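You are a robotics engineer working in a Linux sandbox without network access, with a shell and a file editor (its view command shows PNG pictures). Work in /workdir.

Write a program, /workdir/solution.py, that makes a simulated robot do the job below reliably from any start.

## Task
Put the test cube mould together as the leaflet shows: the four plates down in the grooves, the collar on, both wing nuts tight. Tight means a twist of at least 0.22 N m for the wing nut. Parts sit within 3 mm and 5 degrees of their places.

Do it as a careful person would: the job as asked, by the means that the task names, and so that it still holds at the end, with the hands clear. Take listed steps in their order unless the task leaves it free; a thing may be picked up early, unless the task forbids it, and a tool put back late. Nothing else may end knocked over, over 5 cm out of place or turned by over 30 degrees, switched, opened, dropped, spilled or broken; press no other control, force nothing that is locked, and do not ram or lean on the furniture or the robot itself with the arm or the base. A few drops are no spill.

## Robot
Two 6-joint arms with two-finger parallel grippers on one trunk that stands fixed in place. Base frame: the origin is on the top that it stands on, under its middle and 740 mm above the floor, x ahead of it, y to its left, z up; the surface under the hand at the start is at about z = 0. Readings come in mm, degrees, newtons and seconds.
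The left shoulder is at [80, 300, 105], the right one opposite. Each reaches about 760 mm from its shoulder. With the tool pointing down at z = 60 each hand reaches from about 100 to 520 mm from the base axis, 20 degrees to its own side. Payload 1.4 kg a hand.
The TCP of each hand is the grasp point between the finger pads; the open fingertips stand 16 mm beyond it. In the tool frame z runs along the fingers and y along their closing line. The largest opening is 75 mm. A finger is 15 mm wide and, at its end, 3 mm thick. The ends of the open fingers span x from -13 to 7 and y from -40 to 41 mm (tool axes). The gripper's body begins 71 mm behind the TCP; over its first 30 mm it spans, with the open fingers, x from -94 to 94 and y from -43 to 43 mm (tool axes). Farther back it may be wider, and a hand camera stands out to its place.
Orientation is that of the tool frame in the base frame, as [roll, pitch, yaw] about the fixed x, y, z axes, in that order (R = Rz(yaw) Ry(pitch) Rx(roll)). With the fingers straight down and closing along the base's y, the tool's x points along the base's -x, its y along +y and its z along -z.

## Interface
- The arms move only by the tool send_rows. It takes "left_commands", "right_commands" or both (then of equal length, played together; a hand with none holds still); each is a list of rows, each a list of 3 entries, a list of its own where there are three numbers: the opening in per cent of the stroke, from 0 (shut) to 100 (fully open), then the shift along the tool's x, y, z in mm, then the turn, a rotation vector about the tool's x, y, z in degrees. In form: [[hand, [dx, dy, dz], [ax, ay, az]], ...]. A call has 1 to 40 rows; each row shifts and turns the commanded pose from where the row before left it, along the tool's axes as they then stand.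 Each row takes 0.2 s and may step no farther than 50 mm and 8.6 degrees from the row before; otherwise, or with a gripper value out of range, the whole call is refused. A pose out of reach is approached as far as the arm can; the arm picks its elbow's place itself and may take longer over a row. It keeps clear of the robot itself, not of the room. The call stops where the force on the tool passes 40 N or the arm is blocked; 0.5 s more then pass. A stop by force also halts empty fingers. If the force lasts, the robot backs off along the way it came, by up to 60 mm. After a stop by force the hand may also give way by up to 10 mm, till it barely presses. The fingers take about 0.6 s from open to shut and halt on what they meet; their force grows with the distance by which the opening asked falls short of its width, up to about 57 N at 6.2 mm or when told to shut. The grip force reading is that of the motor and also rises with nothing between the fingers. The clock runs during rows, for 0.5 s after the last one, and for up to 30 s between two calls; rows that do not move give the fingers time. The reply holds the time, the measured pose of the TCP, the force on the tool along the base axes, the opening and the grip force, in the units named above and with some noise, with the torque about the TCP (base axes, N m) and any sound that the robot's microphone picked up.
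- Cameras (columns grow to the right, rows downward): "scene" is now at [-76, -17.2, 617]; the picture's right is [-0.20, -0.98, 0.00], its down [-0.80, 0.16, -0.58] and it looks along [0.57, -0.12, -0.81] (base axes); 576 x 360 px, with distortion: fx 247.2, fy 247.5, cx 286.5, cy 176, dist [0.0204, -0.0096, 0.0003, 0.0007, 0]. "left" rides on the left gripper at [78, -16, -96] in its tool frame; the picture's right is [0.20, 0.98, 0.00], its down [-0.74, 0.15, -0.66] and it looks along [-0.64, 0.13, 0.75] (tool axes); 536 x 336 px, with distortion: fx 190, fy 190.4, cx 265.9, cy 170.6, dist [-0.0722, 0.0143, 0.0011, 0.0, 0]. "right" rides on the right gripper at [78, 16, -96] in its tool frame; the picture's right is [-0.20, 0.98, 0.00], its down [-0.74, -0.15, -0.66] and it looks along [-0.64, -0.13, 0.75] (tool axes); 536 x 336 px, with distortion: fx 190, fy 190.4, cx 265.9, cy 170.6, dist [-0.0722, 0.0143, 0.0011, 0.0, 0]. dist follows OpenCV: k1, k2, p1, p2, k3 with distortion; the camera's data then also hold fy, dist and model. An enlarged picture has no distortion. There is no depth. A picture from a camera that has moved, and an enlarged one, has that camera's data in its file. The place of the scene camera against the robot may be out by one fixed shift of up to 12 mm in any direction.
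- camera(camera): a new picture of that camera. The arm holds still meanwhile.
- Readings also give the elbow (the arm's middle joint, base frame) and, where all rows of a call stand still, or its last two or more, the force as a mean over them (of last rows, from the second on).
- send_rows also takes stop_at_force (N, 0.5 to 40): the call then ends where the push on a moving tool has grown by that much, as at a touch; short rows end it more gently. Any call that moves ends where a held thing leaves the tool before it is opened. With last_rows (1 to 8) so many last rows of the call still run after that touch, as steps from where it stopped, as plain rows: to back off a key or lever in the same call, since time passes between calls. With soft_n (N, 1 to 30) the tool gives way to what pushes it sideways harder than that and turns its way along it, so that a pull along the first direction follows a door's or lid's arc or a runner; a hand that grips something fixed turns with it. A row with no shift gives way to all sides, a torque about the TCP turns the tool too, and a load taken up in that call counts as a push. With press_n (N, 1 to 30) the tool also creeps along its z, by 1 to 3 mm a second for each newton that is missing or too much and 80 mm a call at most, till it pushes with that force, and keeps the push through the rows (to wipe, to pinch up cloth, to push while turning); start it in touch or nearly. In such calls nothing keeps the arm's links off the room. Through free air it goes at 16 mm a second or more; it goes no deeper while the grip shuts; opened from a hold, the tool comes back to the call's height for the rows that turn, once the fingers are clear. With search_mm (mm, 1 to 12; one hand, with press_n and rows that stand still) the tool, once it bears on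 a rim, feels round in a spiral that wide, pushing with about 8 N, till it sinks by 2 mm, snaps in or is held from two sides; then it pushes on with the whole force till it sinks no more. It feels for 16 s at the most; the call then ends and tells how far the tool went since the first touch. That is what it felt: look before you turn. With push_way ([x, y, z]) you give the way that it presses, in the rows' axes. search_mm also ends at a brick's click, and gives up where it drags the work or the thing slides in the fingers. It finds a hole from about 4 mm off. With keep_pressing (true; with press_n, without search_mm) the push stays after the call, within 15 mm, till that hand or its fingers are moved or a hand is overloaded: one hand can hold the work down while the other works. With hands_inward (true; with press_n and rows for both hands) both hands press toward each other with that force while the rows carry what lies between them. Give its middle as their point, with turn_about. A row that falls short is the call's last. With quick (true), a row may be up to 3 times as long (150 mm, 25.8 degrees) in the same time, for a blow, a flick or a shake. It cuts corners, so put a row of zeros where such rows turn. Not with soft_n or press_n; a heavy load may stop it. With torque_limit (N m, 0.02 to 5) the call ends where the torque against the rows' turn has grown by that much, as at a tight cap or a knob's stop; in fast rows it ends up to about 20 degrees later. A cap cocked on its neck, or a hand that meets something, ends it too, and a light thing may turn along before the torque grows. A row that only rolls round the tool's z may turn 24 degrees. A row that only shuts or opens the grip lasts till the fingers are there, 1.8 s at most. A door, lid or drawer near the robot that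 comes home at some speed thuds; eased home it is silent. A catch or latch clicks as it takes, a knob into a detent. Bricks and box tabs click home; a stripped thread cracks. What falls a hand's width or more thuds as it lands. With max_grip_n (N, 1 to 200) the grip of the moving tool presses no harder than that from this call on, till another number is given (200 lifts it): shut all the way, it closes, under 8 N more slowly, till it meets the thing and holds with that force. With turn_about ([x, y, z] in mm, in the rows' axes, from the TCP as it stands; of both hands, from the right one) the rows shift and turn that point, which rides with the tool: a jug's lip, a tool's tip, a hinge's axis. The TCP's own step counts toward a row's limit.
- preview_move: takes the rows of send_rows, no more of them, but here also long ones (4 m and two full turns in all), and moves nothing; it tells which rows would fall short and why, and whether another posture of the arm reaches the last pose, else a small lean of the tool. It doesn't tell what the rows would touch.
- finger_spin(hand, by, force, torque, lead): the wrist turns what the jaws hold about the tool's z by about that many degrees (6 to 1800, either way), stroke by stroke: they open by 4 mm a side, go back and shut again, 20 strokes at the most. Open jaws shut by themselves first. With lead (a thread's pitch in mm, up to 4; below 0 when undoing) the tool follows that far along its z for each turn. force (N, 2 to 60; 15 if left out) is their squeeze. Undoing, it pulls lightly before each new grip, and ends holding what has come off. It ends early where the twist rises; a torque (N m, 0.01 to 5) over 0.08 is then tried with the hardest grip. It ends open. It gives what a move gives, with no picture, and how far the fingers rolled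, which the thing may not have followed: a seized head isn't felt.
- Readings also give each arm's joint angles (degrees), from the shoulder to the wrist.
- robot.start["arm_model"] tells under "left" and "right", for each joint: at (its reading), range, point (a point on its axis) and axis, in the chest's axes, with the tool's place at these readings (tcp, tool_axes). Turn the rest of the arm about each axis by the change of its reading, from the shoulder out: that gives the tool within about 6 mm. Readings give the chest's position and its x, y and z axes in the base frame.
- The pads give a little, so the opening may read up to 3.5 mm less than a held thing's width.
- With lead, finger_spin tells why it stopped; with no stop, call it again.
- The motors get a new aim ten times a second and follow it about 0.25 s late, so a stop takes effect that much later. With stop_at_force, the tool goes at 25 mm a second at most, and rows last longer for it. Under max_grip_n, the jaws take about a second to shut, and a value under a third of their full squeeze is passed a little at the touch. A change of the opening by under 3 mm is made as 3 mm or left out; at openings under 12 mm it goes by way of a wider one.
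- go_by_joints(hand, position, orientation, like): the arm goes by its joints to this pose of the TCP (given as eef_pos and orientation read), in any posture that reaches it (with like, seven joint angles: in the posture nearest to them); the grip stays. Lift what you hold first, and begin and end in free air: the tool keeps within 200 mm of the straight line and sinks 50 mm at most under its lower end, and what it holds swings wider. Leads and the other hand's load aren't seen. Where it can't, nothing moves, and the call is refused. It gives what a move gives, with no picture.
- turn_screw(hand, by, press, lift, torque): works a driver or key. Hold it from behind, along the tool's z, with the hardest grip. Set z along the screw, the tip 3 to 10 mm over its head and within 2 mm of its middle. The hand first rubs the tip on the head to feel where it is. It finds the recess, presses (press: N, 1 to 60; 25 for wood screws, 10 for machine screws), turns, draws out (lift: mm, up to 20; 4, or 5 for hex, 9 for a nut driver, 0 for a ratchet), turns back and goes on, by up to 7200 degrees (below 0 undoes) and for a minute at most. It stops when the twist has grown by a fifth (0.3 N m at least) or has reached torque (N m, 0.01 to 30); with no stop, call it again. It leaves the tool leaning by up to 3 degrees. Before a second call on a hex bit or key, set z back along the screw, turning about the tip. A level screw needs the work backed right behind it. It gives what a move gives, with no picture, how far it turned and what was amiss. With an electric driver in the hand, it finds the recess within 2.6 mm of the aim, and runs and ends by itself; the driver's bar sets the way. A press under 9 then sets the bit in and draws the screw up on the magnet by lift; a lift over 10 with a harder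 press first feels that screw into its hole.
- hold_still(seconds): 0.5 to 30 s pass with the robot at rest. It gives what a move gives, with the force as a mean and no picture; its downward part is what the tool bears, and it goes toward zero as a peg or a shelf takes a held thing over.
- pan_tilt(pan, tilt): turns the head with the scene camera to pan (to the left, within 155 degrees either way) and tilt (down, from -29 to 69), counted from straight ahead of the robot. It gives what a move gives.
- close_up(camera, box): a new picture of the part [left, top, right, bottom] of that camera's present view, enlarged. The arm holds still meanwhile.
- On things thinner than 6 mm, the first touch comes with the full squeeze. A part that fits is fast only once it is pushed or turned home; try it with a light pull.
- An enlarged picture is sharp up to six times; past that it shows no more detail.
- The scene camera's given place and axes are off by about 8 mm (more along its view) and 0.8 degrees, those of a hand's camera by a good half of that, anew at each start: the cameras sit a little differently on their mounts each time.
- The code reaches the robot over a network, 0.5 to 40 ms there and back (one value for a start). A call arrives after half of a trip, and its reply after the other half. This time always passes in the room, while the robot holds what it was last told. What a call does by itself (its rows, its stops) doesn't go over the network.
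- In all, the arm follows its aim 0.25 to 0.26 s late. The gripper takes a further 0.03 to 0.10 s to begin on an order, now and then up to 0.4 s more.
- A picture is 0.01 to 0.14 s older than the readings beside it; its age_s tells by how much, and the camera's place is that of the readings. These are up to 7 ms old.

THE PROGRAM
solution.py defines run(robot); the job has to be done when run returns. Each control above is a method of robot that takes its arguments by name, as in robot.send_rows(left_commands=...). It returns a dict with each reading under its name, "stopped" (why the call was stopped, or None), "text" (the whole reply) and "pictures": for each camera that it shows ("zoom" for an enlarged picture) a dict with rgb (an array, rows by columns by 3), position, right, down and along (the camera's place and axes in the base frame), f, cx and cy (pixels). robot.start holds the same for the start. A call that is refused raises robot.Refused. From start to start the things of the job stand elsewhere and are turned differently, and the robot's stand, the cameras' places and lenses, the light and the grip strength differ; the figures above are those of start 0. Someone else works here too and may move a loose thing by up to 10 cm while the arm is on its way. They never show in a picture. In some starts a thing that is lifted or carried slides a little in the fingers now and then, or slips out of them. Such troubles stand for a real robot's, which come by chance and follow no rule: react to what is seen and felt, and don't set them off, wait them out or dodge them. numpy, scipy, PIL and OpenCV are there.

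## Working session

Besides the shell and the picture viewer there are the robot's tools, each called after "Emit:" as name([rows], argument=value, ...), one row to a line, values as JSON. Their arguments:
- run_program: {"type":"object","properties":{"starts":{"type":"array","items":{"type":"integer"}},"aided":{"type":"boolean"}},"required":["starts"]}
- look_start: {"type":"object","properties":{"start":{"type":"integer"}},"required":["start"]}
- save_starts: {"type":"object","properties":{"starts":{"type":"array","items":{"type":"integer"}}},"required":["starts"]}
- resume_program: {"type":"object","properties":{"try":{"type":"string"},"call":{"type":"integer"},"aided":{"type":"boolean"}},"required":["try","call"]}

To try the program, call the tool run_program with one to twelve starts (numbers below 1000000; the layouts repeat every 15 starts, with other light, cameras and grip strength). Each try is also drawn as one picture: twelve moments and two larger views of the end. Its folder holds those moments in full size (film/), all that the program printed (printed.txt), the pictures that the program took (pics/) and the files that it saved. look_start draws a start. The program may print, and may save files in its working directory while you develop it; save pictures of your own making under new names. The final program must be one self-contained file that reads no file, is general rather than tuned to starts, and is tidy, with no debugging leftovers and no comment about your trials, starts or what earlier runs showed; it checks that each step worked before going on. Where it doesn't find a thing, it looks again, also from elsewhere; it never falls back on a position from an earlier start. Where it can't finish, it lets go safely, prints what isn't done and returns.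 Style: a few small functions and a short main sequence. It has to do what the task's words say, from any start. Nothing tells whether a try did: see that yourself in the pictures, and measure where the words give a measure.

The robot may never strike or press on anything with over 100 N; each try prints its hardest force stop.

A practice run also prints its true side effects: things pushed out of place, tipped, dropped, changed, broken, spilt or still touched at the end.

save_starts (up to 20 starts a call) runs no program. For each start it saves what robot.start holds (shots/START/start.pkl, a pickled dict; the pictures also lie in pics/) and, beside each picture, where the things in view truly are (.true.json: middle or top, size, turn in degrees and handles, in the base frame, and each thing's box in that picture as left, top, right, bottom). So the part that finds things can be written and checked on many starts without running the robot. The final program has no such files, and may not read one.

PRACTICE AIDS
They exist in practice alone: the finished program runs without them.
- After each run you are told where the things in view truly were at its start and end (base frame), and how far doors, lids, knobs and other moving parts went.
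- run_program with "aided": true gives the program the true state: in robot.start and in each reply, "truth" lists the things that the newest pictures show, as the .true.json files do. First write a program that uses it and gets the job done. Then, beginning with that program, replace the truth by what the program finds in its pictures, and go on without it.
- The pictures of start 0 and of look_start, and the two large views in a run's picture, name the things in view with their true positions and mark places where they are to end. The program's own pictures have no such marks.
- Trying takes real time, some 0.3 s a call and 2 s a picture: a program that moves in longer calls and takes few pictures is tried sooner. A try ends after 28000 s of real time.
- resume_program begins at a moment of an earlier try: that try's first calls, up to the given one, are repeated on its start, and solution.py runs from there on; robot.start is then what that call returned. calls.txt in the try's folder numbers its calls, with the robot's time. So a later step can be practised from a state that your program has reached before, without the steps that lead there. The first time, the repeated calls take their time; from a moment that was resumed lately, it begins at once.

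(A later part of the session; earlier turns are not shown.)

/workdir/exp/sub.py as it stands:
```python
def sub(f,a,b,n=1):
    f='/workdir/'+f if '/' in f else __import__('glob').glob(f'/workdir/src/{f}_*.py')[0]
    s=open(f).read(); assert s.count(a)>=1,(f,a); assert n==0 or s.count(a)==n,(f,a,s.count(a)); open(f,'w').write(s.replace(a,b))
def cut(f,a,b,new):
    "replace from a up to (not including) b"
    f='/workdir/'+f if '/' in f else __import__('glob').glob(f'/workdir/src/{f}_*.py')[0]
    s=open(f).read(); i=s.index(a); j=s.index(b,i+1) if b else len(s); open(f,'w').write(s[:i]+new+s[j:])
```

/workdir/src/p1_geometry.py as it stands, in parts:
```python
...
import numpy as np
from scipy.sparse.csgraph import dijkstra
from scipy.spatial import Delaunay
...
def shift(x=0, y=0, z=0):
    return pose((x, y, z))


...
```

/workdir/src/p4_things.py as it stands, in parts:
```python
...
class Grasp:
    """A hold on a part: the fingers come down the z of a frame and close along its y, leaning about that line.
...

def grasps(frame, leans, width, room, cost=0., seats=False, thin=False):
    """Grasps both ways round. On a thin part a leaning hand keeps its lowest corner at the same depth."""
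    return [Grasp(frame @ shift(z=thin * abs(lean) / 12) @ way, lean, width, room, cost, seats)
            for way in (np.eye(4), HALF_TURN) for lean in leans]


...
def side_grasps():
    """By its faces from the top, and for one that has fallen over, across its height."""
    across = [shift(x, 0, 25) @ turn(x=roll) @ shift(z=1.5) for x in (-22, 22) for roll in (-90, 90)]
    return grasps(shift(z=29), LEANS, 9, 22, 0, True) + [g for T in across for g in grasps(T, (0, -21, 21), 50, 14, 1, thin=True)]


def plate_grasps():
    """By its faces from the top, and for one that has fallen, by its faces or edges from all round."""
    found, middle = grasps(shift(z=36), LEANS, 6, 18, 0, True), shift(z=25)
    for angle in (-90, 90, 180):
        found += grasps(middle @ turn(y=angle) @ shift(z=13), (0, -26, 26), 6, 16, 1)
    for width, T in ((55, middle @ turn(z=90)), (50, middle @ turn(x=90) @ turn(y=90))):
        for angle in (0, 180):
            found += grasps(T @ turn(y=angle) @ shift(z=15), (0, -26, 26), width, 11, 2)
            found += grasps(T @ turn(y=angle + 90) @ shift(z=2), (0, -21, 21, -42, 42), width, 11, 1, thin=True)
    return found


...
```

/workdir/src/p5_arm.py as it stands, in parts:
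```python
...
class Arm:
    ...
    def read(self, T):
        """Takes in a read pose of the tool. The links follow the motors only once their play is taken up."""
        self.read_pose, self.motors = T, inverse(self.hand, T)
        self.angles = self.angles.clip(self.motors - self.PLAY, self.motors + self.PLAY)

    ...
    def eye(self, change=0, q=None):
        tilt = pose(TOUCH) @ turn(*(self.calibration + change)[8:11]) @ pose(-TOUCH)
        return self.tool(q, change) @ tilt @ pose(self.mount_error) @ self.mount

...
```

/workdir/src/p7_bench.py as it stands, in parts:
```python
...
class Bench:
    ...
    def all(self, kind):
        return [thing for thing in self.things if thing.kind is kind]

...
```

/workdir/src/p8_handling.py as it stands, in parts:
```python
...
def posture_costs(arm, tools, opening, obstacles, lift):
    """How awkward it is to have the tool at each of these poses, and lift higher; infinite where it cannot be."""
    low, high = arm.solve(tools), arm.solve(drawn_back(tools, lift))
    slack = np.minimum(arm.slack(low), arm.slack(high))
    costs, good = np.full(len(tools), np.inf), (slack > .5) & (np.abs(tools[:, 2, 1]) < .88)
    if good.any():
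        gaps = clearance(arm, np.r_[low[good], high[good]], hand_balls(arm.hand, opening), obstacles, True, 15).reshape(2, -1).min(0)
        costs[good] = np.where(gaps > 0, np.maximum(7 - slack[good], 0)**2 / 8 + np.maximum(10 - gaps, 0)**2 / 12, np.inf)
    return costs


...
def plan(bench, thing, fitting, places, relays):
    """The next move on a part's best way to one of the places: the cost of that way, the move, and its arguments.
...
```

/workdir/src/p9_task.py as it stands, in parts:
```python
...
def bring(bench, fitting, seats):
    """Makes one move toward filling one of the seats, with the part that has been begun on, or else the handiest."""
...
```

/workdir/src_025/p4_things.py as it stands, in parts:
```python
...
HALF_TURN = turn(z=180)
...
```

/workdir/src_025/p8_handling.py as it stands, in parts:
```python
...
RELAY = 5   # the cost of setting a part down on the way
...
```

```bash
cd /workdir && sed -n 301,470p src/p8_*.py; cat src/p9_*.py
```

```text
def push_home(arm, fitting, seat):
    """Takes a part that has found its way in all the way down. Tells whether it got there."""
    now = held_against(arm, seat)
    seat = seat @ shift(*now[:2, 3]) @ turn(z=rotvec(now)[2])
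    arm.line(seat @ shift(z=-2) @ inv(arm.hold), 3, stop_at_force=25)
    return work_down(arm, fitting, seat, 2)


def insert(bench, arm, fitting, place):
    """Lowers the held part into its place on the mould, aiming a little elsewhere after each miss, and lets go."""
    mould, up = bench.mould, shift(z=fitting.entry + 7)
    bench.park(bench.other(arm))
    approach(bench, arm, mould, lambda T: T @ place @ shift(z=fitting.entry + HOVER) @ inv(arm.hold), 70, 25)
    look_at_held(bench, arm)
    for misses in range(9):
        arm.settle(mould.T @ place @ up @ inv(arm.hold), 1.2, 3)
        seat = sight(bench, arm, place) @ fitting.astray(*bench.chance.normal(size=3) * min(misses / 5, 1.2) * (1, 1, .5))
        if fitting.kind is PLATE:
            corner_first(arm, fitting, seat)
        else:
            arm.settle(seat @ shift(z=fitting.entry + 3.5) @ inv(arm.hold), .8, 2)
        home = work_down(arm, fitting, seat, fitting.entry - 6) and fitting.entry and push_home(arm, fitting, seat)
        if not home:
            seen = sight(bench, arm, place)
            correct_depth(arm, seen, fitting.entry)
            home = norm(held_against(arm, seen)[:3, 3] * (1, 1, .6)) < 1.5
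        if home:
            return release(bench, arm, mould.T @ place)
        arm.withdraw(shift(z=fitting.entry + 8 - held_against(arm, seat)[2, 3]) @ arm.tool())
        if misses % 3 == 2:
            bench.check(arm, mould)
    raise Trouble(f'the {fitting.kind.name} does not go in')


# ---------------------------------------------------------------- planning the moves

RELAY, HANDOVER, DRAG = 5, 8, 35  # what these moves cost


@lru_cache(None)
def meetings(kind):
    """For each hold of arm and grasp on a part, the holds of the other arm that leave it room."""
    left, right = ([(apply(g.T, b[:, :3]), b[:, 3]) for g in kind.grasps for b in [hand_balls(hand, g.opening)]] for hand in MIRROR)
    apart = np.array([[(cdist(a, b) - ra[:, None] - rb).min() > 6 for b, rb in right] for a, ra in left])
    return np.block([[apart & False, apart], [apart.T, apart & False]])


def relay_poses(bench, thing):
    """Poses in which the part could be let go on the bench, and poses in which it could be held out to the other hand."""
    tilts = np.c_[bench.chance.normal(0, 25, 99), bench.chance.uniform(-65, 65, 99)]
    airs = spots(bench, thing, poses(0, Rotation.from_euler('yx', tilts, degrees=True)), 3000)
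    airs[:, 2, 3] += bench.chance.uniform(50, 130, len(airs))
    between = norm(np.abs(airs[:, :2, 3]) - (60, -300), axis=1) < 560
    return spots(bench, thing, thing.kind.rests), airs[between][:400 * (thing.kind in (SIDE, PLATE))]


def plan(bench, thing, fitting, places, relays):
    """The next move on a part's best way to one of the places: the cost of that way, the move, and its arguments.

    With relays, the way may lead over the bench or through the other hand.
    """
    holds, goals = list(product(bench.arms, thing.kind.grasps)), bench.mould.level @ places
    rests, airs = relay_poses(bench, thing) if relays else (goals[:0], goals[:0])
    targets, a, b = np.r_[goals, rests, airs], len(goals), len(goals) + len(rests)
    lifts = HOVER + np.where(np.arange(len(targets)) < a, fitting.entry, thing.kind.depth)
    put = hold_costs(bench, thing, targets, lifts)
    again = hold_costs(bench, thing, np.reshape([settled(thing, T) for T in rests], rests.shape)) + RELAY + 8 * (1 - rests[:, 2, 2])
    after = np.full(put.shape, np.inf)
    after[[grasp.seats for _, grasp in holds], :a] = 0
    for _ in range(1 + 3 * relays):
        onward = (put + after).min(1)
        taking = put[:, b:] + onward[:, None] + HANDOVER
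        after[:, a:b] = (again + onward[:, None]).min(0)
        if len(airs):
            after[:, b:] = [taking[others].min(0, initial=np.inf) for others in meetings(thing.kind)]
    for arm in bench.arms:
        if arm.held is thing:
            k = np.argmin([np.abs(grasp.T - inv(arm.hold))[:3].sum(0) @ (20, 20, 20, 1) + 999 * (other is not arm) for other, grasp in holds])
            costs = posture_costs(arm, targets @ inv(arm.hold), arm.grasp.opening, bench.obstacles(), lifts) + after[k]
            j = costs.argmin()
            if costs[j] == np.inf:
                return np.inf, put_away, arm
            if j < b:
                return (costs[j], insert, arm, fitting, places[j]) if j < a else (costs[j], set_down, arm, targets[j])
            return costs[j], hand_over, arm, targets[j], holds[np.where(meetings(thing.kind)[k], taking[:, j - b], np.inf).argmin()][1]
    costs = hold_costs(bench, thing, thing.level[None])[:, 0] + 3 * thing.tries.ravel() + onward
    arm, grasp = holds[costs.argmin()]
    return (costs.min(), pick, arm, thing, grasp) if costs.min() < DRAG else (DRAG - relays, drag, thing, onward)


# ---------------------------------------------------------------- turning a nut

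PITCH = 1.25
NUT_START = STUD_TOP - 1.5  # where a nut rests on the end of its stud
TIGHT = .45  # N m
NUT_LIFT = 24
TURNING_LEANS = (0, -13, 13, -26, -39, -50)
TURNING_GRASPS = grasps(HUB, TURNING_LEANS, 16, 18) + grasps(WING_TIPS, TURNING_LEANS, NUT_SPAN, 18, 1.5)


def screwed(T, angles):
    return np.array([T @ shift(z=-PITCH * angle / 360) @ turn(z=-angle) for angle in angles])


def free_turn(arm, T, grasp, obstacles):
    """How far the arm can screw a nut down from T with this grasp."""
    angles = np.arange(0, 226, 7.5)
    tools = screwed(T, angles) @ grasp.T
    good = posture_costs(arm, tools, grasp.opening, obstacles, NUT_LIFT) < 8
    good &= arm.slack(arm.solve(tools)) > 3.5
    return angles[np.logical_and.accumulate(good)].max(initial=0)


def screw(arm, T, angle, step, limit):
    """Screws the gripped nut down from T. Tells how far it turned, and whether the twist ended that."""
    start = arm.tool()
    angles = np.linspace(0, angle, int(angle / step) + 2)[1:]
    free = arm.follow(arm.solve(screwed(T, angles) @ inv(T) @ start), torque_limit=limit)
    return (-rotvec(inv(T) @ arm.tool() @ inv(start) @ T)[2] + 45) % 360 - 45, not free


def on_stud(mould, nut, z):
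    """The pose of a nut against the mould: turned as it was seen, but straight on its stud, at height z."""
    seen = inv(mould.T) @ nut.T
    return shift(np.sign(seen[0, 3]) * STUD_X, 0, z) @ turn(z=np.degrees(np.arctan2(seen[1, 0], seen[0, 0])))


def look_at_nut(bench, arm, nut):
    """Checks that a nut is on its stud, and about as far down as its turns tell."""
    mould = bench.mould
    bench.check(arm, mould)
    nut.T = mould.T @ nut.place
    bench.estimate.reset(nut, spread_of((.4, .4, 1.5, 1, 1, 15)))
    bench.check(arm, nut)
    off = (inv(mould.T @ nut.place) @ nut.T)[:3, 3]
    if norm(off[:2]) > 4:
        nut.place = None
        raise Trouble('the nut is off its stud')
    nut.place = on_stud(mould, nut, min(nut.place[2, 3] + off[2] * (abs(off[2]) > 2.5), NUT_START))


def stroke(bench, nut, most, step):
    """Takes hold of a nut on its stud and turns it as far as one grip goes. Tells how far, and whether the twist ended that."""
    obstacles, T = bench.obstacles(nut), bench.mould.T @ nut.place
    options = [(min(free_turn(arm, T, grasp, obstacles), most), arm, grasp) for arm in bench.arms for grasp in TURNING_GRASPS]
    angle, arm, grasp = max(options, key=lambda o: o[0] * (1 - .15 * o[2].cost) * (1 - norm(o[1].tool()[:2, 3] - T[:2, 3]) / 2000))
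    if not angle:
        raise Trouble('the nut is out of reach')
    bench.park(bench.other(arm))
    arm.grip(grasp.opening)
    reach(bench, arm, shift(z=NUT_LIFT) @ T @ grasp.T)
    look_at_nut(bench, arm, nut)
    T = bench.mould.T @ nut.place
    angle = min(free_turn(arm, T, grasp, obstacles), most)
    if not angle:
        return 0, False
    if not take_hold(arm, grasp, T, NUT_LIFT - 6):
        raise Trouble('the nut was not caught')
    try:
        turned, stuck = screw(arm, T, angle, step, TIGHT)
        nut.place = screwed(nut.place, [turned])[0]
        if arm.width < grasp.width - 6:
            raise Trouble('the fingers slid off the nut')
    finally:
        back_off(arm, grasp.opening, NUT_LIFT)
    return turned, stuck


# ---------------------------------------------------------------- the job

FITTINGS = (Fitting(SIDE, [shift(0, -PIN_Y, FLOOR), shift(0, PIN_Y, FLOOR) @ HALF_TURN], 1, PIN_TOP - FLOOR),
            Fitting(PLATE, [shift(x, 0, FLOOR) @ turn(z=90) for x in GROOVES], 2, WALL_TOP - FLOOR),
            Fitting(COLLAR, [shift(z=WALL_TOP)], 2, STUD_TOP - COLLAR_TOP + 7),
            Fitting(NUT, [shift(x, 0, NUT_START) for x in (-STUD_X, STUD_X)], 24, 0))


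def bring(bench, fitting, seats):
    """Makes one move toward filling one of the seats, with the part that has been begun on, or else the handiest."""
    places = [seat @ way for seat in seats for way in fitting.ways]
    loose = [arm.held for arm in bench.arms if arm.held] or [thing for thing in bench.all(fitting.kind) if thing.place is None]
    loose = [thing for thing in loose if thing.tries.any()] or loose
    for relays in (False, True):
        cost, move, *arguments = min((plan(bench, thing, fitting, places, relays) for thing in loose), key=lambda way: way[0])
        if cost < RELAY + 2:
            break
    move(bench, *arguments)


def sits_in(bench, thing, fitting, seat):
    """Whether a part was last seen in this seat; for a nut, whether it is on that stud."""
    seen = inv(bench.mould.T @ seat) @ thing.T
    if fitting.kind is NUT:
        return norm(seen[:2, 3]) < 4 and abs(seen[2, 3] + 3) < 8 and seen[2, 2] > .95
    return norm(seen[:3, 3]) < 2.5 and min(norm(rotvec(seen @ way)) for way in fitting.ways) < 3


def run_down(bench, nut):
    """Turns a nut on toward the collar, but not onto it: one nut alone would lever it up. Tells whether it is there."""
    if nut.place is None:
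        nut.place = on_stud(bench.mould, nut, NUT_START)
    left = (nut.place[2, 3] - COLLAR_TOP - .2) / PITCH * 360
    turned, stuck = stroke(bench, nut, left, 7.5) if left > 30 else (0, False)
    if stuck and left > 1000:
        raise Trouble('the nut jams')
    return stuck or turned > left - 30


def fill(bench, fitting, seats):
    """Makes the next move with the parts of one kind, and strikes off the seat of a part that is home. Tells whether all are."""
    for thing in bench.all(fitting.kind):
        if thing.place is not None:
            thing.T = bench.mould.T @ thing.place
        for k in [k for k, seat in enumerate(seats) if sits_in(bench, thing, fitting, seat)]:
            if fitting.kind is not NUT:
                bench.build_in(thing, seats.pop(k))
            elif run_down(bench, thing):
                del seats[k]
            return not seats
    bring(bench, fitting, seats)
    return False


def tighten(bench):
    """Gives one of the nuts a part of a turn, taking them in turns. Tells whether both have twice refused to go further."""
    nuts = bench.all(NUT)
    for nut in nuts:
        if nut.place is None:
            nut.place = on_stud(bench.mould, nut, COLLAR_TOP)
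    nut = min(nuts, key=lambda nut: (nut.stalls, -nut.place[2, 3]))
    nut.stalls = nut.stalls + 1 if stroke(bench, nut, 60, 2)[1] else 0
    return all(nut.stalls > 1 for nut in nuts)


def persist(bench, step, *arguments):
    """Repeats a step till it tells that its work is done, and takes the work up again after what goes wrong."""
    failures = 0
    for _ in range(150):
        try:
            recover(bench)
            if step(bench, *arguments):
                return
        except Trouble as trouble:
            print('Once more:', trouble)
            failures += 1
            if failures > 10:
                break
    raise Trouble('too much has gone wrong')


def clear_hands(bench):
    try:
        bench.lost.clear()
        for arm in bench.arms:
            if arm.held:
                put_away(bench, arm)
        for arm in bench.arms:
            bench.park(arm)
    except Trouble as trouble:
        print('The hands may not be clear:', trouble)


def run(robot):
    bench = Bench(robot)
    empty = {fitting: list(fitting.seats) for fitting in FITTINGS}
    try:
        bench.survey()
        for fitting, seats in empty.items():
            persist(bench, fill, fitting, seats)
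        persist(bench, tighten)
        print('The mould is together and both nuts are tight.')
    except (Trouble, robot.Refused) as trouble:
        undone = [f'{len(seats)} x {fitting.kind.name}' for fitting, seats in empty.items() if seats]
        print(f'Giving up: {trouble}. Not done:', ', '.join(undone + ['tightening the nuts']))
    clear_hands(bench)
```

```bash
cd /workdir && cat exp/debug.py; cat exp/res.py; cat exp/feas.py; cat exp/feas2.py; cat exp/load.py; cat exp/sub.py
```

```text
# ---------------------------------------------------------------- DEBUG LAYER (practice only)
import time as _time, pickle as _pickle, os as _os, traceback as _tb, io as _io, builtins as _bi
np.set_printoptions(precision=1, suppress=True, linewidth=200)
_LOG = open('dbg.txt', 'w'); _N = [0]; _CALLS = [0]; _T = [0.]
_os.makedirs('fits', exist_ok=True); _os.makedirs('states', exist_ok=True)
def dbg(*a):
    _bi.print(f'[{_CALLS[0]} t{_T[0]:.0f}]', *a, file=_LOG, flush=True)
def print(*a):
    dbg('PRINT', *a)
    if not str(a[0]).startswith('Once'): _bi.print(*a)
def fmt(T):
    r = Rotation.from_matrix(T[:3, :3]).as_euler('xyz', degrees=True)
    return f'({T[0,3]:.1f},{T[1,3]:.1f},{T[2,3]:.1f}|{r[0]:.1f},{r[1]:.1f},{r[2]:.1f})'
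def draw(view, shape, T, others, im=None, colour=(255, 0, 255)):
    if im is None: im = cv2.resize(view.rgb, None, fx=2, fy=2, interpolation=cv2.INTER_CUBIC)
    for u, v in view.project(apply(T, shape.points[seen_edges(view, shape, T, others)])) * 2 + .5:
        cv2.circle(im, (int(u * 8), int(v * 8)), 6, colour, -1, cv2.LINE_AA, 3)
    return im
_best_fit = best_fit; _LASTVIEW = [None, None]
def best_fit(view, shape, others, guesses, spread, *a, **k):
    t0 = _time.time(); fit = _best_fit(view, shape, others, guesses, spread, *a, **k); _N[0] += 1
    name = next((kind.name for kind in KINDS if kind.shape is shape), 'mould' if len(shape.solids) > 7 else 'jaws')
    dbg(f'fit#{_N[0]} {name} sc={fit.score:.2f} su={fit.surprise:.0f} {fmt(fit.T)} d={getattr(fit, "drift", None)} sig={np.sqrt(np.diag(spread))} {_time.time()-t0:.1f}s')
    _pickle.dump(dict(views=[dict(rgb=cv2.imencode('.jpg', v.rgb, [1, 95, cv2.IMWRITE_JPEG_SAMPLING_FACTOR, cv2.IMWRITE_JPEG_SAMPLING_FACTOR_444])[1], f=v.f, cx=v.centre[0], cy=v.centre[1], T=v.T, own=[(s.solids, T) for s, T in v.own]) for v in [view]],
                      shape=([np.float32(s) for s in shape.solids], shape.rims, name), others=[([np.float32(x) for x in s.solids], T) for s, T in others], guesses=guesses, spread=spread, a=a, k=k, T=fit.T), open(f'fits/{_N[0]:03d}.pkl', 'wb'))
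    return fit
def _wrap(cls, name, show):
    f = getattr(cls, name)
    def g(self, *a, **k):
        r = f(self, *a, **k)
        s = show(self, r, *a, **k)
        if s: dbg(s)
        return r
    setattr(cls, name, g)
_wrap(Arm, 'find_fingers', lambda s, r: f'fingers {s.hand} {r} {s.mount_error}')
_wrap(Arm, 'swing', lambda s, r, c: f'swing {s.hand} n={len(c)} to {c[-1]} miss {s.posture() - c[-1]}')
_wrap(Arm, 'settle', lambda s, r, T, *a, **k: f'settle {s.hand} {fmt(T)} miss {difference(s.tool(), T, apply(T, TOUCH))}')
_wrap(Arm, 'line', lambda s, r, T, *a, **k: f'  line {s.hand} {k or ""} miss {difference(s.tool(), T, apply(T, TOUCH))} F={np.array(_LAST[0].get(s.hand + "_ft_force"))} w={s.width} {s.stopped or ""}')
_wrap(Arm, 'grip', lambda s, r, o: f'grip {s.hand} {o} -> {s.width} force {_LAST[0].get(s.hand + "_gripper_force")}')
_wrap(Bench, 'candidates', lambda s, r, arm, view, kind, *a: f'cand {kind.name} ' + ' '.join(fmt(T) for T in r[:4]) if r else '')
_wrap(Bench, 'survey', lambda s, r: 'SURVEY ' + ' '.join(f'{t.kind.name}{t.middle.round()}' for t in s.things))
_plan = plan
def plan(bench, thing, goals, entry, relays):
    t0 = _time.time(); r = _plan(bench, thing, goals, entry, relays)
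    dbg(f'plan {thing.kind.name} at {thing.middle} relays={relays}: cost {r[0]:.1f} {r[1].hand} grasp {thing.kind.grasps.index(r[2])} -> {r[3] if isinstance(r[3], int) else fmt(r[3])} {_time.time()-t0:.1f}s'); return r
_Trouble_init = Trouble.__init__
def _ti(self, *a): dbg('TROUBLE', *a); _Trouble_init(self, *a)
Trouble.__init__ = _ti
_look_at_held = look_at_held
def look_at_held(bench, arm, *a):
    h = arm.hold; r = _look_at_held(bench, arm, *a); dbg('held moved', difference(arm.hold, h, TOUCH), 'w', arm.width); return r
def six(P): return np.r_[P[:3, 3], rotvec(P)]
_work_down = work_down
def work_down(arm, fitting, seat, until):
    f = arm.follow; tr = []
    def show(): tr.append(six(held_against(arm, seat)) - (0, 0, fitting.entry, 0, 0, 0))
    def g(*a, **k): r = f(*a, **k); show(); return r
    show(); arm.follow = g
    try: r = _work_down(arm, fitting, seat, until)
    finally: del arm.follow
    dbg(f'WORK {fitting.kind.name} to {until} {r} z={np.array(tr)[:, 2]} first={tr[0]} last={tr[-1]}'); return r
_sight = sight
def sight(bench, arm, place):
    r = _sight(bench, arm, place); dbg('SIGHT', six(held_against(arm, r)), 'ekf', six(held_against(arm, bench.mould.T @ place))); return r
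_correct_depth = correct_depth
def correct_depth(arm, seat, height):
    _correct_depth(arm, seat, height); dbg('DEPTH', six(held_against(arm, seat)))
_look_at_nut = look_at_nut
def look_at_nut(bench, arm, nut):
    p = nut.place; _look_at_nut(bench, arm, nut); dbg(f'NUT {p[0, 3]:.0f} gap {p[2, 3] - 78:.2f} off', six(inv(bench.mould.T @ p) @ nut.T), _TRUTH[0])
_screw = screw
def screw(arm, T, angle, step, limit):
    tw = lambda: _LAST[0].get(arm.hand + '_ft_torque'); t = tw(); z = arm.tool()[2, 3]; r = _screw(arm, T, angle, step, limit)
    dbg(f'SCREW {arm.hand} {fmt(T)} want {angle} step {step} -> {r[0]:.1f} {r[1]} twist {t} -> {tw()} dz {arm.tool()[2, 3] - z:.1f} w {arm.width} F={np.array(_LAST[0].get(arm.hand + "_ft_force"))}'); return r
_notches = notches
def notches(*a): r = _notches(*a); dbg(f'notch {r:.2f}'); return r
_OBS = []
_absorb = Estimate.absorb
def absorb(self, arm, thing, fit):
    _OBS.append(dict(n=_N[0], hand=arm.hand, read=arm.read_pose, mount=pose(arm.mount_error) @ arm.mount, eye=arm.eye(), T=fit.T, info=fit.information, kind=thing.kind.name, id=id(thing), cal=arm.calibration.copy(),
                     about=apply(fit.T, thing.shape.middle), score=fit.score, held=arm.held and arm.held.kind.name, way=arm.way))
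    _pickle.dump(_OBS, open('obs.pkl', 'wb')); _absorb(self, arm, thing, fit)
Estimate.absorb = absorb
_LAST = [{}]; _TRUTH = ['']
class _Robot:
    def __init__(self, robot): self._r, self.start, self.Refused = robot, robot.start, robot.Refused
    def __getattr__(self, name):
        def call(**k):
            _CALLS[0] += 1
            try: r = getattr(self._r, name)(**k)
            except self.Refused as e:
                dbg('REFUSED', name, e); raise
            if r.get('truth'): _TRUTH[0] = [(t['name'][:4], t['centre'][2], t['yaw']) for t in r['truth'] if ('nut' in t['name'] or 'collar' in t['name']) and t['centre'][2] > 30]
            if 'time' in r: _T[0] = r['time']; _LAST[0] = r
            if r.get('stopped'): dbg('STOPPED', name, r['stopped'])
            extra = [l for l in r['text'].split('\n') if l and not l.startswith(('time:', 'left_', 'right_', 'chest', 'head')) and 'joints allow' not in l and l != r.get('stopped')]
            if name != 'close_up' and extra: dbg('   text:', name, ' | '.join(extra)[:300])
            return r
        return call
_Bench_init = Bench.__init__; _B = []
def _init(self, robot): _B.append(self); _Bench_init(self, robot)
Bench.__init__ = _init
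# ---- saved states, for resume_program
def _named():
    d = {c.__name__: c for c in (Arm, Bench, Thing, Estimate, Shape)}
    for kind in KINDS:
        d['kind' + kind.name] = kind; d['shape' + kind.name] = kind.shape
        d.update({f'grasp{kind.name}{i}': g for i, g in enumerate(kind.grasps)})
    return d
class _P(_pickle.Pickler):
    def persistent_id(self, o):
        if isinstance(o, _Robot): return 'robot'
        if isinstance(o, np.ndarray) and o.dtype == np.uint8 and o.ndim == 3: return ('rgb', o.shape)
        return self.ids.get(id(o))
class _U(_pickle.Unpickler):
    def persistent_load(self, k): return np.zeros(k[1], np.uint8) if isinstance(k, tuple) else self.names[k]
def _save(bench, name, seats):
    with open(f'states/{_CALLS[0]:04d}_{name}{len(seats)}.pkl', 'wb') as f:
        p = _P(f); p.ids = {id(v): k for k, v in _named().items()}; p.dump((bench, name, seats, _N[0], _CALLS[0]))
_fill, _tighten = fill, tighten
def fill(bench, fitting, seats):
    _save(bench, fitting.kind.name, seats)
    n = len(seats); r = _fill(bench, fitting, seats)
    if len(seats) < n: dbg('HOME', fitting.kind.name)
    return r
def tighten(bench):
    _save(bench, 'tighten', []); return _tighten(bench)
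def _resume(robot, path):
    u = _U(open(path, 'rb')); u.names = dict(_named(), robot=robot)
    bench, name, left, _N[0], _CALLS[0] = u.load(); _B.append(bench)
    for a in bench.arms:
        for k, v in dict(in_step=True, slipped=None, angles=inverse(a.hand, a.read_pose)).items(): a.__dict__.setdefault(k, v)
        a.read(a.read_pose)
    for t in bench.things:
        for k, v in Thing(t.kind).__dict__.items(): t.__dict__.setdefault(k, v)
    names = [f.kind.name for f in FITTINGS] + ['tighten']
    try:
        for fitting in FITTINGS[names.index(name):]:
            persist(bench, fill, fitting, left if fitting.kind.name == name else list(fitting.seats))
        persist(bench, tighten); print('done')
    except Trouble as t: print('Giving up:', t)
    clear_hands(bench)
_run = run
def run(robot):
    t0 = _time.time()
    try: _resume(_Robot(robot), RESUME) if 'RESUME' in globals() else _run(_Robot(robot))
    except Exception:
        dbg(_tb.format_exc()); _bi.print(_tb.format_exc().split('\n')[-2])
    for t in _B[0].things: dbg('thing', t.kind.name, t.middle, fmt(t.T))
    for a in _B[0].arms: dbg('cal', a.hand, a.calibration, 'gap', a.friction * 10)
    dbg(f'real {_time.time()-t0:.0f}s')
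RESUME = '/workdir/runs/015_start4/states/0571_nut2.pkl'
exec(open('exp/load.py').read())
def upgrade(b):
    b.__dict__.setdefault('built',[('metal',POSTS,np.eye(4))])
    for t in b.things+b.lost:
        if np.shape(t.tries)!=(2,len(t.kind.grasps)): t.tries=Thing(t.kind).tries
    return b
def simulate(b,verbose=True):
    "ideal execution of the planner's moves"
    out=[]
    for fitting in FITTINGS:
        seats=list(fitting.seats)
        for step in range(24):
            if not seats: break
            places=[s@w for s in seats for w in fitting.ways]
            loose=[a.held for a in b.arms if a.held] or [t for t in b.all(fitting.kind) if t.place is None]
            loose=[t for t in loose if t.tries.any()] or loose
            for relays in (False,True):
                cost,move,*a=min((plan(b,t,fitting,places,relays) for t in loose),key=lambda w:w[0])
                if cost<RELAY+2: break
            if move is pick:
                arm,t,g=a; t.tries[b.arms.index(arm),t.kind.grasps.index(g)]+=1; b.drop(t); arm.held,arm.grasp,arm.hold=t,g,inv(g.T)
                tl=t.level@g.T
                out.append(f'{t.kind.name}:{arm.hand[0]}g{t.kind.grasps.index(g)}/{np.degrees(np.arccos(-tl[2,2].clip(-1,1))):.0f}°[{cost:.0f}]')
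            elif move is insert:
                arm,_,place=a; t=arm.held; arm.held=None; k=int(np.argmin([norm(s[:3,3]-place[:3,3]) for s in seats]))
                if fitting.kind is NUT: t.place=seats.pop(k); t.T=b.mould.T@place; b.things.append(t)
                else: b.build_in(t,seats.pop(k))
                out.append(f'in[{cost:.0f}]')
            elif move is set_down:
                arm,T=a; t=arm.held; arm.held=None; t.T=settled(t,T); b.things.append(t); out.append(f'DOWN{np.degrees(np.arccos(T[2,2].clip(-1,1))):.0f}')
            elif move is hand_over:
                arm,T,g=a; o=b.other(arm); o.held,o.grasp,o.hold=arm.held,g,inv(g.T); arm.held=None; out.append(f'HANDOVER{fmt(T)}')
            elif move is drag:
                t,onward=a
                (tools,moves),obstacles=drags(b,t),b.obstacles(t)
                costs=np.array([sum(posture_costs(arm,T,0,obstacles,25) for T in (tools,moves@tools)) for arm in b.arms])
                good=np.argsort(costs.min(0))[:200]
                costs=costs[:,good]+(hold_costs(b,t,moves[good]@t.level)+onward[:,None]).min(0)+norm(moves[good,:3,3],axis=1)/60
                h,k=np.unravel_index(costs.argmin(),costs.shape)
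                out.append(f'DRAG {t.kind.name} {moves[good[k]][:2,3].round()} n={np.isfinite(costs).sum()} [{costs.min():.0f}]')
                if np.isinf(costs.min()): return out+['FAIL']
                t.T=moves[good[k]]@t.T
            else: return out+['FAIL '+move.__name__]
    return out
if __name__=='__main__' and len(sys.argv)>1:
  for s in sys.argv[1:]:
    t0=time.time(); b=upgrade(loadstate(f'025_start{s}/states/*_side2.pkl' if '/' not in s else s))
    print(s,' '.join(simulate(b)),f'{time.time()-t0:.0f}s',flush=True)
a_=sys.argv[1:] if False else None
import sys; args=sys.argv[1:]; sys.argv=sys.argv[:1]
exec(open('exp/feas.py').read())
for s in args:
    b=upgrade(loadstate(f'025_start{s}/states/*_plate4.pkl')); f=FITTINGS[1]
    G=[(arm,g) for arm in b.arms for g in PLATE.grasps[:12]]
    def info(arm,T,g,obs,lift):
        q=arm.solve(np.array([T@g.T,drawn_back(T@g.T,lift)])); sl=arm.slack(q).min()
        gp=clearance(arm,q,hand_balls(arm.hand,g.opening),obs,True,15).min() if sl>0 else -9
        return f'{sl:3.0f}/{gp:2.0f}' if sl>0 else '   -  '
    print('start',s,' leans',LEANS)
    for arm in b.arms:
        for t in b.all(PLATE): print(arm.hand[0],'take',t.middle.round()[:2],' '.join(info(arm,t.level,g,b.obstacles(t),33) for g in PLATE.grasps[:12]))
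        for seat in f.seats: print(arm.hand[0],'seat',(b.mould.level@seat)[:2,3].round(),' '.join(info(arm,b.mould.level@seat,g,b.obstacles(),64) for g in PLATE.grasps[:12]))
from dev import *
import glob,time,sys,os
for f in sorted(glob.glob('/workdir/src/p[1-9]_*.py'))+['/workdir/exp/layouts.py']: exec(open(f).read())
np.set_printoptions(precision=2,suppress=True,linewidth=200)
def fmt(T):
    r = Rotation.from_matrix(T[:3, :3]).as_euler('xyz', degrees=True)
    return f'({T[0,3]:.1f},{T[1,3]:.1f},{T[2,3]:.1f}|{r[0]:.1f},{r[1]:.1f},{r[2]:.1f})'
def loadfit(run,n):
    d=pickle.load(open(f'/workdir/runs/{run}/fits/{n:03d}.pkl','rb'))
    mk=lambda L:[(Shape(s,spacing=99),T) for s,T in L]
    d['views']=[View(dict(v,rgb=cv2.imdecode(v['rgb'],1)),v['T'],mk(v['own'])) for v in d['views']]
    d['others']=mk(d['others']); name=d['shape'][2]; d['name']=name
    d['shape']=next((k.shape for k in KINDS if k.name==name),None) or Shape(*d['shape'][:2])
    return d
def draw(view, shape, T, others=[], im=None, colour=(255, 0, 255)):
    if im is None: im = cv2.resize(view.rgb, None, fx=2, fy=2, interpolation=cv2.INTER_CUBIC)
    for u, v in view.project(apply(T, shape.points[seen_edges(view, shape, T, others)])) * 2 + .5:
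        cv2.circle(im, (int(u * 8), int(v * 8)), 6, colour, -1, cv2.LINE_AA, 3)
    return im
def loadstate(path):
    d = {c.__name__: c for c in (Arm, Bench, Thing, Estimate, Shape)}
    for kind in KINDS:
        d['kind' + kind.name] = kind; d['shape' + kind.name] = kind.shape
        d.update({f'grasp{kind.name}{i}': g for i, g in enumerate(kind.grasps)})
    d['robot']=None
    class U(pickle.Unpickler):
        def persistent_load(self, k): return np.zeros(k[1], np.uint8) if isinstance(k, tuple) else d.get(k)
    b=U(open(sorted(glob.glob('/workdir/runs/'+path))[0],'rb')).load()[0]
    for t in b.things+b.lost:
        for k, v in Thing(t.kind).__dict__.items(): t.__dict__.setdefault(k, v)
    return b
def sub(f,a,b,n=1):
    f='/workdir/'+f if '/' in f else __import__('glob').glob(f'/workdir/src/{f}_*.py')[0]
    s=open(f).read(); assert s.count(a)>=1,(f,a); assert n==0 or s.count(a)==n,(f,a,s.count(a)); open(f,'w').write(s.replace(a,b))
def cut(f,a,b,new):
    "replace from a up to (not including) b"
    f='/workdir/'+f if '/' in f else __import__('glob').glob(f'/workdir/src/{f}_*.py')[0]
    s=open(f).read(); i=s.index(a); j=s.index(b,i+1) if b else len(s); open(f,'w').write(s[:i]+new+s[j:])
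```

```bash
cd /workdir && python3 - 0 3 < exp/feas2.py; ls runs | tail -15; ls runs/025_start0/states
```

```text
start 0  leans (0, -13, 13, -26, 26, -39)
l take [ 249. -220.]    -      -      -      -      -      -      -      -      -      -      -      -  
l take [ 251. -264.]    -      -      -      -      -      -      -      -      -      -      -      -  
l take [ 253. -307.]    -      -      -      -      -      -      -      -      -      -      -      -  
l take [ 254. -351.]    -      -      -      -      -      -      -      -      -      -      -      -  
l seat [297. 121.]  15/ 4  24/ 5   6/-0  27/ 5    -    30/ 6    -      -     2/-0    -     8/-3    -  
l seat [309.  66.]  13/ 4  21/ 8   3/-0  24/11    -    26/ 6   1/ 3    -     7/-0    -    12/-3    -  
l seat [320.  11.]   7/ 4  16/ 8    -    19/11    -    22/ 6   5/ 3    -    10/-0    -    15/-3    -  
l seat [331. -44.]    -     8/ 5    -    12/ 5    -    16/ 6   6/ 3    -    13/-0    -    17/-3    -  
r take [ 249. -220.]  18/15  27/15   9/15  30/12    -    21/ 5    -      -      -      -      -      -  
r take [ 251. -264.]  18/15  27/ 1   9/15  28/-19    -    18/-28    -      -      -      -      -      -  
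r take [ 253. -307.]  18/12  26/-10   9/15  28/-35    -    18/-46    -      -      -      -      -      -  
r take [ 254. -351.]  18/15  27/-0   9/15  30/-21    -    20/-31    -      -      -      -      -      -  
r seat [297. 121.]    -      -      -     8/ 5    -    15/ 6    -      -      -      -      -      -  
r seat [309.  66.]    -     5/ 8    -    15/11    -    20/ 6    -      -      -      -      -      -  
r seat [320.  11.]    -    12/ 8    -    20/11    -    25/ 6    -      -      -      -      -      -  
r seat [331. -44.]   1/ 4  17/ 5    -    23/ 5    -    28/ 6    -      -      -      -      -      -  
start 3  leans (0, -13, 13, -26, 26, -39)
l take [ 241. -261.]    -      -      -      -      -      -      -      -      -      -      -      -  
l take [ 241. -217.]    -      -      -      -      -      -      -      -      -      -      -      -  
l take [ 242. -173.]    -      -     2/15    -     9/15    -      -      -      -      -      -     7/15
l take [ 243. -129.]   3/15    -    13/15    -    16/15    -      -     4/15    -    11/15    -    14/15
l seat [162.   3.]   4/ 3    -    11/-0    -    18/-4    -     9/ 4  16/ 5   1/-0  22/-7    -    27/-23
l seat [173.  58.]    -      -     7/-0    -    15/-4    -    11/ 4  18/ 8   3/-0  24/11    -    29/ 5
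l seat [184. 113.]    -      -     1/-0    -    12/-3    -    11/ 4  18/ 8   3/ 0  24/11    -    28/ 6
l seat [195. 168.]    -      -      -      -     4/-3    -    10/ 4  17/ 5   3/ 0  23/ 6    -    23/ 6
r take [ 241. -261.]    -      -      -      -      -      -    22/15  30/ 0  13/15  27/-18   5/15  18/-25
r take [ 241. -217.]    -      -      -      -      -      -    22/15  30/15  14/15  30/15   5/15  21/12
r take [ 242. -173.]    -      -      -      -     2/15    -    23/15  31/15  14/15  35/15   5/15  26/15
r take [ 243. -129.]    -      -      -      -     8/15    -    23/15  31/15  14/15  33/15   4/15  33/15
r seat [162.   3.]  14/ 3  11/ 4  15/-0   6/ 5  15/-4    -    13/ 4  14/ 5  11/-0  14/ 5   7/-4  11/-7
r seat [173.  58.]  10/ 3   7/ 8  11/-0   2/11  11/-4    -     9/ 4  10/ 8   6/-0  10/11   2/-3   7/ 5
r seat [184. 113.]   2/ 3    -     4/-0    -     4/-3    -     0/ 4   2/ 8    -     2/11    -      -  
r seat [195. 168.]    -      -      -      -      -      -      -      -      -      -      -      -  
022_start4
023_start4
024_start4
025_start0
025_start1
025_start11
025_start13
025_start14
025_start2
025_start3
025_start5
025_start6
025_start7
025_start8
025_start9
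0032_side2.pkl
0065_side1.pkl
0065_side2.pkl
0084_side1.pkl
0113_plate4.pkl
0113_side1.pkl
0144_plate3.pkl
0144_plate4.pkl
0162_plate3.pkl
0238_plate2.pkl
0238_plate3.pkl
0265_plate2.pkl
0323_plate1.pkl
0323_plate2.pkl
0344_plate1.pkl
0423_collar1.pkl
0423_plate1.pkl
0454_collar1.pkl
0454_nut2.pkl
0486_nut2.pkl
0501_nut2.pkl
0512_nut2.pkl
0525_nut2.pkl
0536_nut2.pkl
0549_nut2.pkl
0561_nut2.pkl
0572_nut2.pkl
0585_nut2.pkl
0596_nut2.pkl
0609_nut2.pkl
0620_nut2.pkl
0632_nut1.pkl
0642_nut1.pkl
0649_nut1.pkl
0657_nut1.pkl
0671_nut1.pkl
0686_nut1.pkl
0701_nut1.pkl
0716_nut1.pkl
0731_nut1.pkl
```

```bash
cd /workdir && cat > tmp/e.py <<'EOF'
exec(open('exp/sub.py').read())
sub('p1','from scipy.sparse.csgraph import dijkstra','from scipy.optimize import linear_sum_assignment\nfrom scipy.sparse.csgraph import dijkstra')
cut('p4','def grasps(','LEANS = (0, -13','''def grasps(frame, leans, width, room, cost=0., seats=False, offset=lambda lean: shift()):
    """Grasps both ways round; offset moves the frame for each lean."""
    return [Grasp(frame @ way @ offset(lean), lean, width, room, cost, seats) for way in (np.eye(4), HALF_TURN) for lean in leans]


def shallow(lean):
    """Keeps the lowest corner of a leaning finger at the same depth."""
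    return shift(z=abs(lean) / 12)


def between_sides(lean):
    """Keeps the slanting back of a finger off the mould's side."""
    return shift(x=-(lean + 26) / 8)


''')
sub('p4','thin=True','offset=shallow',0)
sub('p4','grasps(shift(z=36), LEANS, 6, 18, 0, True)','grasps(shift(z=37), LEANS, 6, 18, 0, True, between_sides)')
sub('p8','np.maximum(10 - gaps, 0)**2 / 12','np.maximum(9 - gaps, 0)**2 / 14')
sub('p8','RELAY, HANDOVER, DRAG = 5, 8, 35','RELAY, HANDOVER, DRAG = 8, 12, 45')
sub('p8','(DRAG - relays, drag, thing, onward)','(DRAG, drag, thing, onward)')
cut('p9','def bring(','def sits_in','''def next_move(bench, fitting, seats):
    """Pairs the loose parts with the seats, and plans for the part that has been begun on, or else for the handiest."""
    held = [arm.held for arm in bench.arms if arm.held]
    loose = held + [thing for thing in bench.all(fitting.kind) if thing.place is None]
    places = [[seat @ way for way in fitting.ways] for seat in seats]
    direct = [[plan(bench, thing, fitting, ways, False) for ways in places] for thing in loose]
    costs = np.minimum([[way[0] for way in row] for row in direct], 2 * RELAY)
    i, j = min(zip(*linear_sum_assignment(costs)), key=lambda pair: (pair[0] >= len(held), not loose[pair[0]].tries.any(), costs[pair]))
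    return direct[i][j] if costs[i, j] < RELAY + 2 else plan(bench, loose[i], fitting, places[j], True)


''')
sub('p9','''    bring(bench, fitting, seats)
''','''    _, move, *arguments = next_move(bench, fitting, seats)
    move(bench, *arguments)
''')
cut('exp/feas.py','            places=[s@w','            if move is pick','            cost,move,*a=next_move(b,fitting,seats)\n')
EOF
python3 tmp/e.py && (python3 - 0 3 7 9 13 1 < exp/feas.py & python3 - 2 5 6 8 11 < exp/feas.py; wait)
```

```text
2 side:lg0/0°[0] in[0] side:lg6/0°[0] in[0] plate:rg6/0°[0] in[0] plate:rg7/13°[1] in[1] plate:rg7/13°[1] in[1] plate:rg6/0°[2] in[0] collar:rg6/0°[1] in[1] nut:lg14/38°[2] in[0] nut:lg26/23°[2] in[0] 26s
5 side:lg6/0°[0] in[0] side:lg3/26°[1] in[0] plate:lg0/0°[0] in[0] plate:lg6/0°[0] in[0] plate:lg7/13°[1] in[1] plate:lg7/13°[1] in[1] collar:lg6/0°[1] in[1] nut:lg26/24°[2] in[0] DRAG nut [-8. 58.] n=129 [3] nut:lg27/37°[2] in[0] 37s
0 side:lg6/0°[0] in[0] side:lg6/0°[8] DOWN0 side:lg0/0°[0] in[0] plate:rg3/26°[1] in[0] plate:rg1/13°[6] in[0] plate:rg0/0°[6] in[6] plate:rg0/0°[9] DOWN0 plate:lg7/13°[1] in[1] collar:rg1/13°[1] in[1] nut:lg15/27°[2] in[0] nut:rg14/38°[5] in[0] 70s
6 side:rg6/0°[0] in[0] side:rg6/0°[0] in[0] plate:rg7/13°[0] in[0] plate:rg7/13°[0] in[0] plate:rg9/26°[1] in[0] plate:rg11/39°[2] in[0] DRAG collar [-114.   35.] n=22 [5] collar:rg4/26°[3] in[1] nut:lg14/38°[2] in[0] nut:rg14/39°[2] in[0] 31s
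3 side:lg6/0°[0] in[0] side:lg0/0°[0] in[0] plate:rg6/0°[0] in[0] plate:lg9/26°[1] in[0] plate:rg7/13°[1] in[1] plate:lg11/39°[1] in[0] collar:lg0/0°[1] in[1] nut:lg27/37°[2] in[0] nut:lg25/12°[3] in[0] 28s
8 side:lg0/0°[0] in[0] side:lg6/0°[0] in[0] plate:lg6/0°[0] in[0] plate:lg0/0°[0] in[0] plate:lg1/13°[1] in[1] plate:lg5/39°[1] in[0] collar:lg0/0°[1] in[1] nut:rg14/39°[2] in[0] DRAG nut [54. 16.] n=127 [3] nut:lg14/38°[2] in[0] 49s
11 side:lg0/0°[0] in[0] side:lg6/0°[1] in[0] plate:rg7/13°[0] in[0] plate:lg7/13°[0] in[0] plate:rg11/39°[1] in[0] plate:rg7/13°[5] in[1] collar:rg3/26°[2] in[1] nut:lg27/38°[2] in[0] nut:lg14/38°[2] in[0] 27s
7 side:rg6/0°[0] in[0] side:lg7/13°[0] in[0] plate:rg1/13°[0] in[0] plate:rg0/0°[4] in[3] plate:rg4/26°[9] DOWN0 plate:rg1/13°[0] in[0] plate:rg2/13°[10] DOWN0 plate:rg1/13°[1] in[1] collar:rg6/0°[1] in[1] nut:lg14/38°[2] in[0] nut:lg27/38°[2] in[0] 101s
9 side:rg1/13°[1] in[0] side:lg7/13°[5] in[5] plate:rg0/0°[0] in[0] plate:rg0/0°[1] in[0] plate:rg1/13°[1] in[1] plate:rg2/13°[5] in[5] collar:rg6/0°[1] in[1] nut:lg16/12°[3] in[0] nut:rg17/2°[21] DOWN90 nut:lg27/38°[2] in[0] 55s
13 side:lg0/0°[0] in[0] side:lg6/0°[0] in[0] plate:rg7/13°[1] in[1] plate:rg6/0°[2] in[0] plate:rg8/13°[8] in[8] plate:rg8/13°[10] in[8] collar:rg6/0°[1] in[1] nut:lg14/40°[2] in[0] nut:lg14/37°[2] in[0] 27s
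1 side:lg0/0°[0] in[0] side:lg6/0°[0] in[0] plate:lg0/0°[0] in[0] plate:lg6/0°[0] in[0] plate:lg7/13°[1] in[1] plate:lg9/26°[2] in[0] collar:lg0/0°[1] in[1] nut:lg23/13°[21] DOWN90 nut:lg14/38°[2] in[0] nut:lg24/1°[21] DOWN90 nut:lg27/38°[2] in[0] 81s
```

```bash
cd /workdir && python3 - 13 9 7 < exp/feas2.py
```

```text
start 13  leans (0, -13, 13, -26, 26, -39)
l take [ 229. -357.]    -      -      -      -      -      -      -      -      -      -      -      -  
l take [ 229. -313.]    -      -      -      -      -      -      -      -      -      -      -      -  
l take [ 229. -269.]    -      -      -      -      -      -      -      -      -      -      -      -  
l take [ 230. -225.]    -      -      -      -      -      -      -      -      -      -      -      -  
l seat [144.  20.]  11/ 4   3/ 6  19/ 1    -    25/-4    -    14/ 4  20/ 5   8/ 1  25/ 6   0/-4  28/ 7
l seat [183. -20.]  14/ 7   6/10  20/ 1    -    25/-4    -    12/ 7  18/10   5/ 1  22/11    -    24/ 7
l seat [223. -60.]  10/ 7   2/10  16/ 1    -    20/-4    -     6/ 7  12/10    -    17/12    -    19/ 8
l seat [262. -99.]   1/ 5    -     9/ 1    -    13/-4    -      -     2/ 6    -     9/ 6    -    12/ 8
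r take [ 229. -357.]    -      -      -      -      -      -    23/-1  31/-20  15/11  27/-40   8/15  19/-46
r take [ 229. -313.]    -      -      -      -      -      -    23/-9  30/-31  15/ 6  26/-57   8/12  17/-65
r take [ 229. -269.]    -      -      -      -      -      -    23/ 4  30/-14  15/15  26/-32   8/15  18/-37
r take [ 230. -225.]    -      -      -      -      -      -    23/15  31/15  16/15  29/ 5   8/15  20/-1
r seat [144.  20.]  12/ 4  22/ 6    -    26/ 6    -    31/ 7    -      -      -      -      -      -  
r seat [183. -20.]  14/ 7  24/10   1/ 1  29/11    -    33/ 7    -      -      -      -      -      -  
r seat [223. -60.]  15/ 7  26/10   2/ 1  30/11    -    32/ 7    -      -      -      -      -      -  
r seat [262. -99.]  15/ 5  26/ 6   2/ 1  30/ 6    -    30/ 8    -      -      -      -      -      -  
start 9  leans (0, -13, 13, -26, 26, -39)
l take [ 234. -320.]    -      -      -      -      -      -      -      -      -      -      -      -  
l take [ 235. -364.]    -      -      -      -      -      -      -      -      -      -      -      -  
l take [ 235. -408.]    -      -      -      -      -      -      -      -      -      -      -      -  
l take [ 236. -452.]    -      -      -      -      -      -      -      -      -      -      -      -  
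l seat [ 179. -191.]    -      -      -      -      -      -      -      -      -     9/ 6    -    18/ 7
l seat [ 234. -178.]    -      -      -      -      -      -      -      -      -     8/11    -    18/ 7
l seat [ 289. -165.]    -      -      -      -      -      -      -      -      -     6/11    -    16/ 7
l seat [ 343. -153.]    -      -      -      -      -      -      -      -      -      -      -    14/ 7
r take [ 234. -320.]  21/-5  29/-27  13/ 9  27/-52   5/14  18/-61    -      -      -      -      -      -  
r take [ 235. -364.]  21/ 7  29/-11  13/15  29/-30   5/15  21/-36    -      -      -      -      -      -  
r take [ 235. -408.]  22/15  30/15  14/15  33/ 7   5/15  25/ 2    -      -      -      -      -      -  
r take [ 236. -452.]  22/15  30/15  14/15  34/15   5/15  31/15    -      -      -      -     3/15    -  
r seat [ 179. -191.]  11/ 4  13/ 5   7/ 1  14/ 6   3/-4  10/ 1   7/ 4    -    10/ 1    -    10/-4    -  
r seat [ 234. -178.]  13/ 7  16/10   9/ 1  17/11   5/-4  15/-2  12/ 7   5/10  15/ 1    -    17/-4    -  
r seat [ 289. -165.]  14/ 7  17/10  10/ 1  18/12   5/-4  17/ 8  14/ 7   9/10  17/ 1    -    19/-4    -  
r seat [ 343. -153.]  13/ 5  16/ 6   9/ 1  17/ 6   3/-4  17/ 8  14/ 5   9/ 6  17/ 1   2/ 6  19/-4    -  
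start 7  leans (0, -13, 13, -26, 26, -39)
l take [ 230. -225.]    -      -      -      -      -      -      -      -      -      -      -      -  
l take [ 229. -269.]    -      -      -      -      -      -      -      -      -      -      -      -  
l take [ 228. -313.]    -      -      -      -      -      -      -      -      -      -      -      -  
l take [ 228. -357.]    -      -      -      -      -      -      -      -      -      -      -      -  
l seat [303.  -6.]   8/ 5   0/ 6  13/ 1    -    18/-4    -     5/ 5  12/ 6    -    18/ 6    -    20/ 8
l seat [353. -33.]   1/ 7    -     9/ 1    -    15/-4    -      -     2/10    -    10/11    -    13/ 7
l seat [402. -59.]    -      -      -      -     3/-4    -      -      -      -      -      -      -  
l seat [451. -86.]    -      -      -      -      -      -      -      -      -      -      -      -  
r take [ 230. -225.]  24/15  31/15  16/15  30/ 6   8/15  21/ 0    -      -      -      -      -      -  
r take [ 229. -269.]  23/ 4  30/-14  15/15  27/-31   8/15  19/-36    -      -      -      -      -      -  
r take [ 228. -313.]  23/-10  30/-32  15/ 5  27/-57   8/12  18/-65    -      -      -      -      -      -  
r take [ 228. -357.]  23/-3  31/-22  15/10  28/-42   8/15  20/-48    -      -      -      -      -      -  
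r seat [303.  -6.]   5/ 5  17/ 6    -    23/ 6    -    28/ 8    -      -      -      -      -      -  
r seat [353. -33.]   2/ 7  15/10    -    21/11    -    27/ 7    -      -      -      -      -      -  
r seat [402. -59.]    -    12/10    -    19/11    -    24/ 7    -      -      -      -      -      -  
r seat [451. -86.]    -     8/ 6    -    15/ 6    -    21/ 7    -      -      -      -      -      -  
```

```bash
cd /workdir && cat > tmp/e.py <<'EOF'
exec(open('exp/sub.py').read())
sub('p4','return shift(x=-(lean + 26) / 8)','return shift(-(lean + 26) / 6, 0, max(lean, 0) / 5)')
EOF
python3 tmp/e.py && (python3 - 0 9 13 < exp/feas.py & python3 - 7 3 < exp/feas.py; wait)
```

```text
7 side:rg6/0°[0] in[0] side:lg7/13°[0] in[0] plate:rg1/13°[0] in[0] plate:rg0/0°[5] in[2] plate:rg4/26°[10] DOWN0 plate:rg1/13°[0] in[0] plate:rg2/13°[10] DOWN0 plate:rg1/13°[1] in[1] collar:rg6/0°[1] in[1] nut:lg14/38°[2] in[0] nut:lg27/38°[2] in[0] 83s
0 side:lg6/0°[0] in[0] side:lg6/0°[8] DOWN0 side:lg0/0°[0] in[0] plate:rg1/13°[0] in[0] plate:rg0/0°[6] in[6] plate:rg0/0°[9] DOWN0 plate:lg0/0°[0] in[0] plate:rg0/0°[9] DOWN0 plate:lg1/13°[1] in[1] collar:rg1/13°[1] in[1] nut:lg15/27°[2] in[0] nut:rg14/38°[5] in[0] 96s
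3 side:lg6/0°[0] in[0] side:lg0/0°[0] in[0] plate:rg6/0°[0] in[0] plate:lg9/26°[1] in[0] plate:rg7/13°[1] in[1] plate:lg11/39°[1] in[0] collar:lg0/0°[1] in[1] nut:lg27/37°[2] in[0] nut:lg25/12°[3] in[0] 22s
9 side:rg1/13°[1] in[0] side:lg7/13°[5] in[5] plate:rg0/0°[0] in[0] plate:rg0/0°[1] in[0] plate:rg1/13°[1] in[1] plate:rg2/13°[3] in[2] collar:rg6/0°[1] in[1] nut:lg16/12°[3] in[0] nut:rg17/2°[21] DOWN90 nut:lg27/38°[2] in[0] 44s
13 side:lg0/0°[0] in[0] side:lg6/0°[0] in[0] plate:rg7/13°[1] in[1] plate:rg6/0°[3] in[0] plate:rg8/13°[6] in[6] plate:rg8/13°[8] in[6] collar:rg6/0°[1] in[1] nut:lg14/40°[2] in[0] nut:lg14/37°[2] in[0] 22s
```

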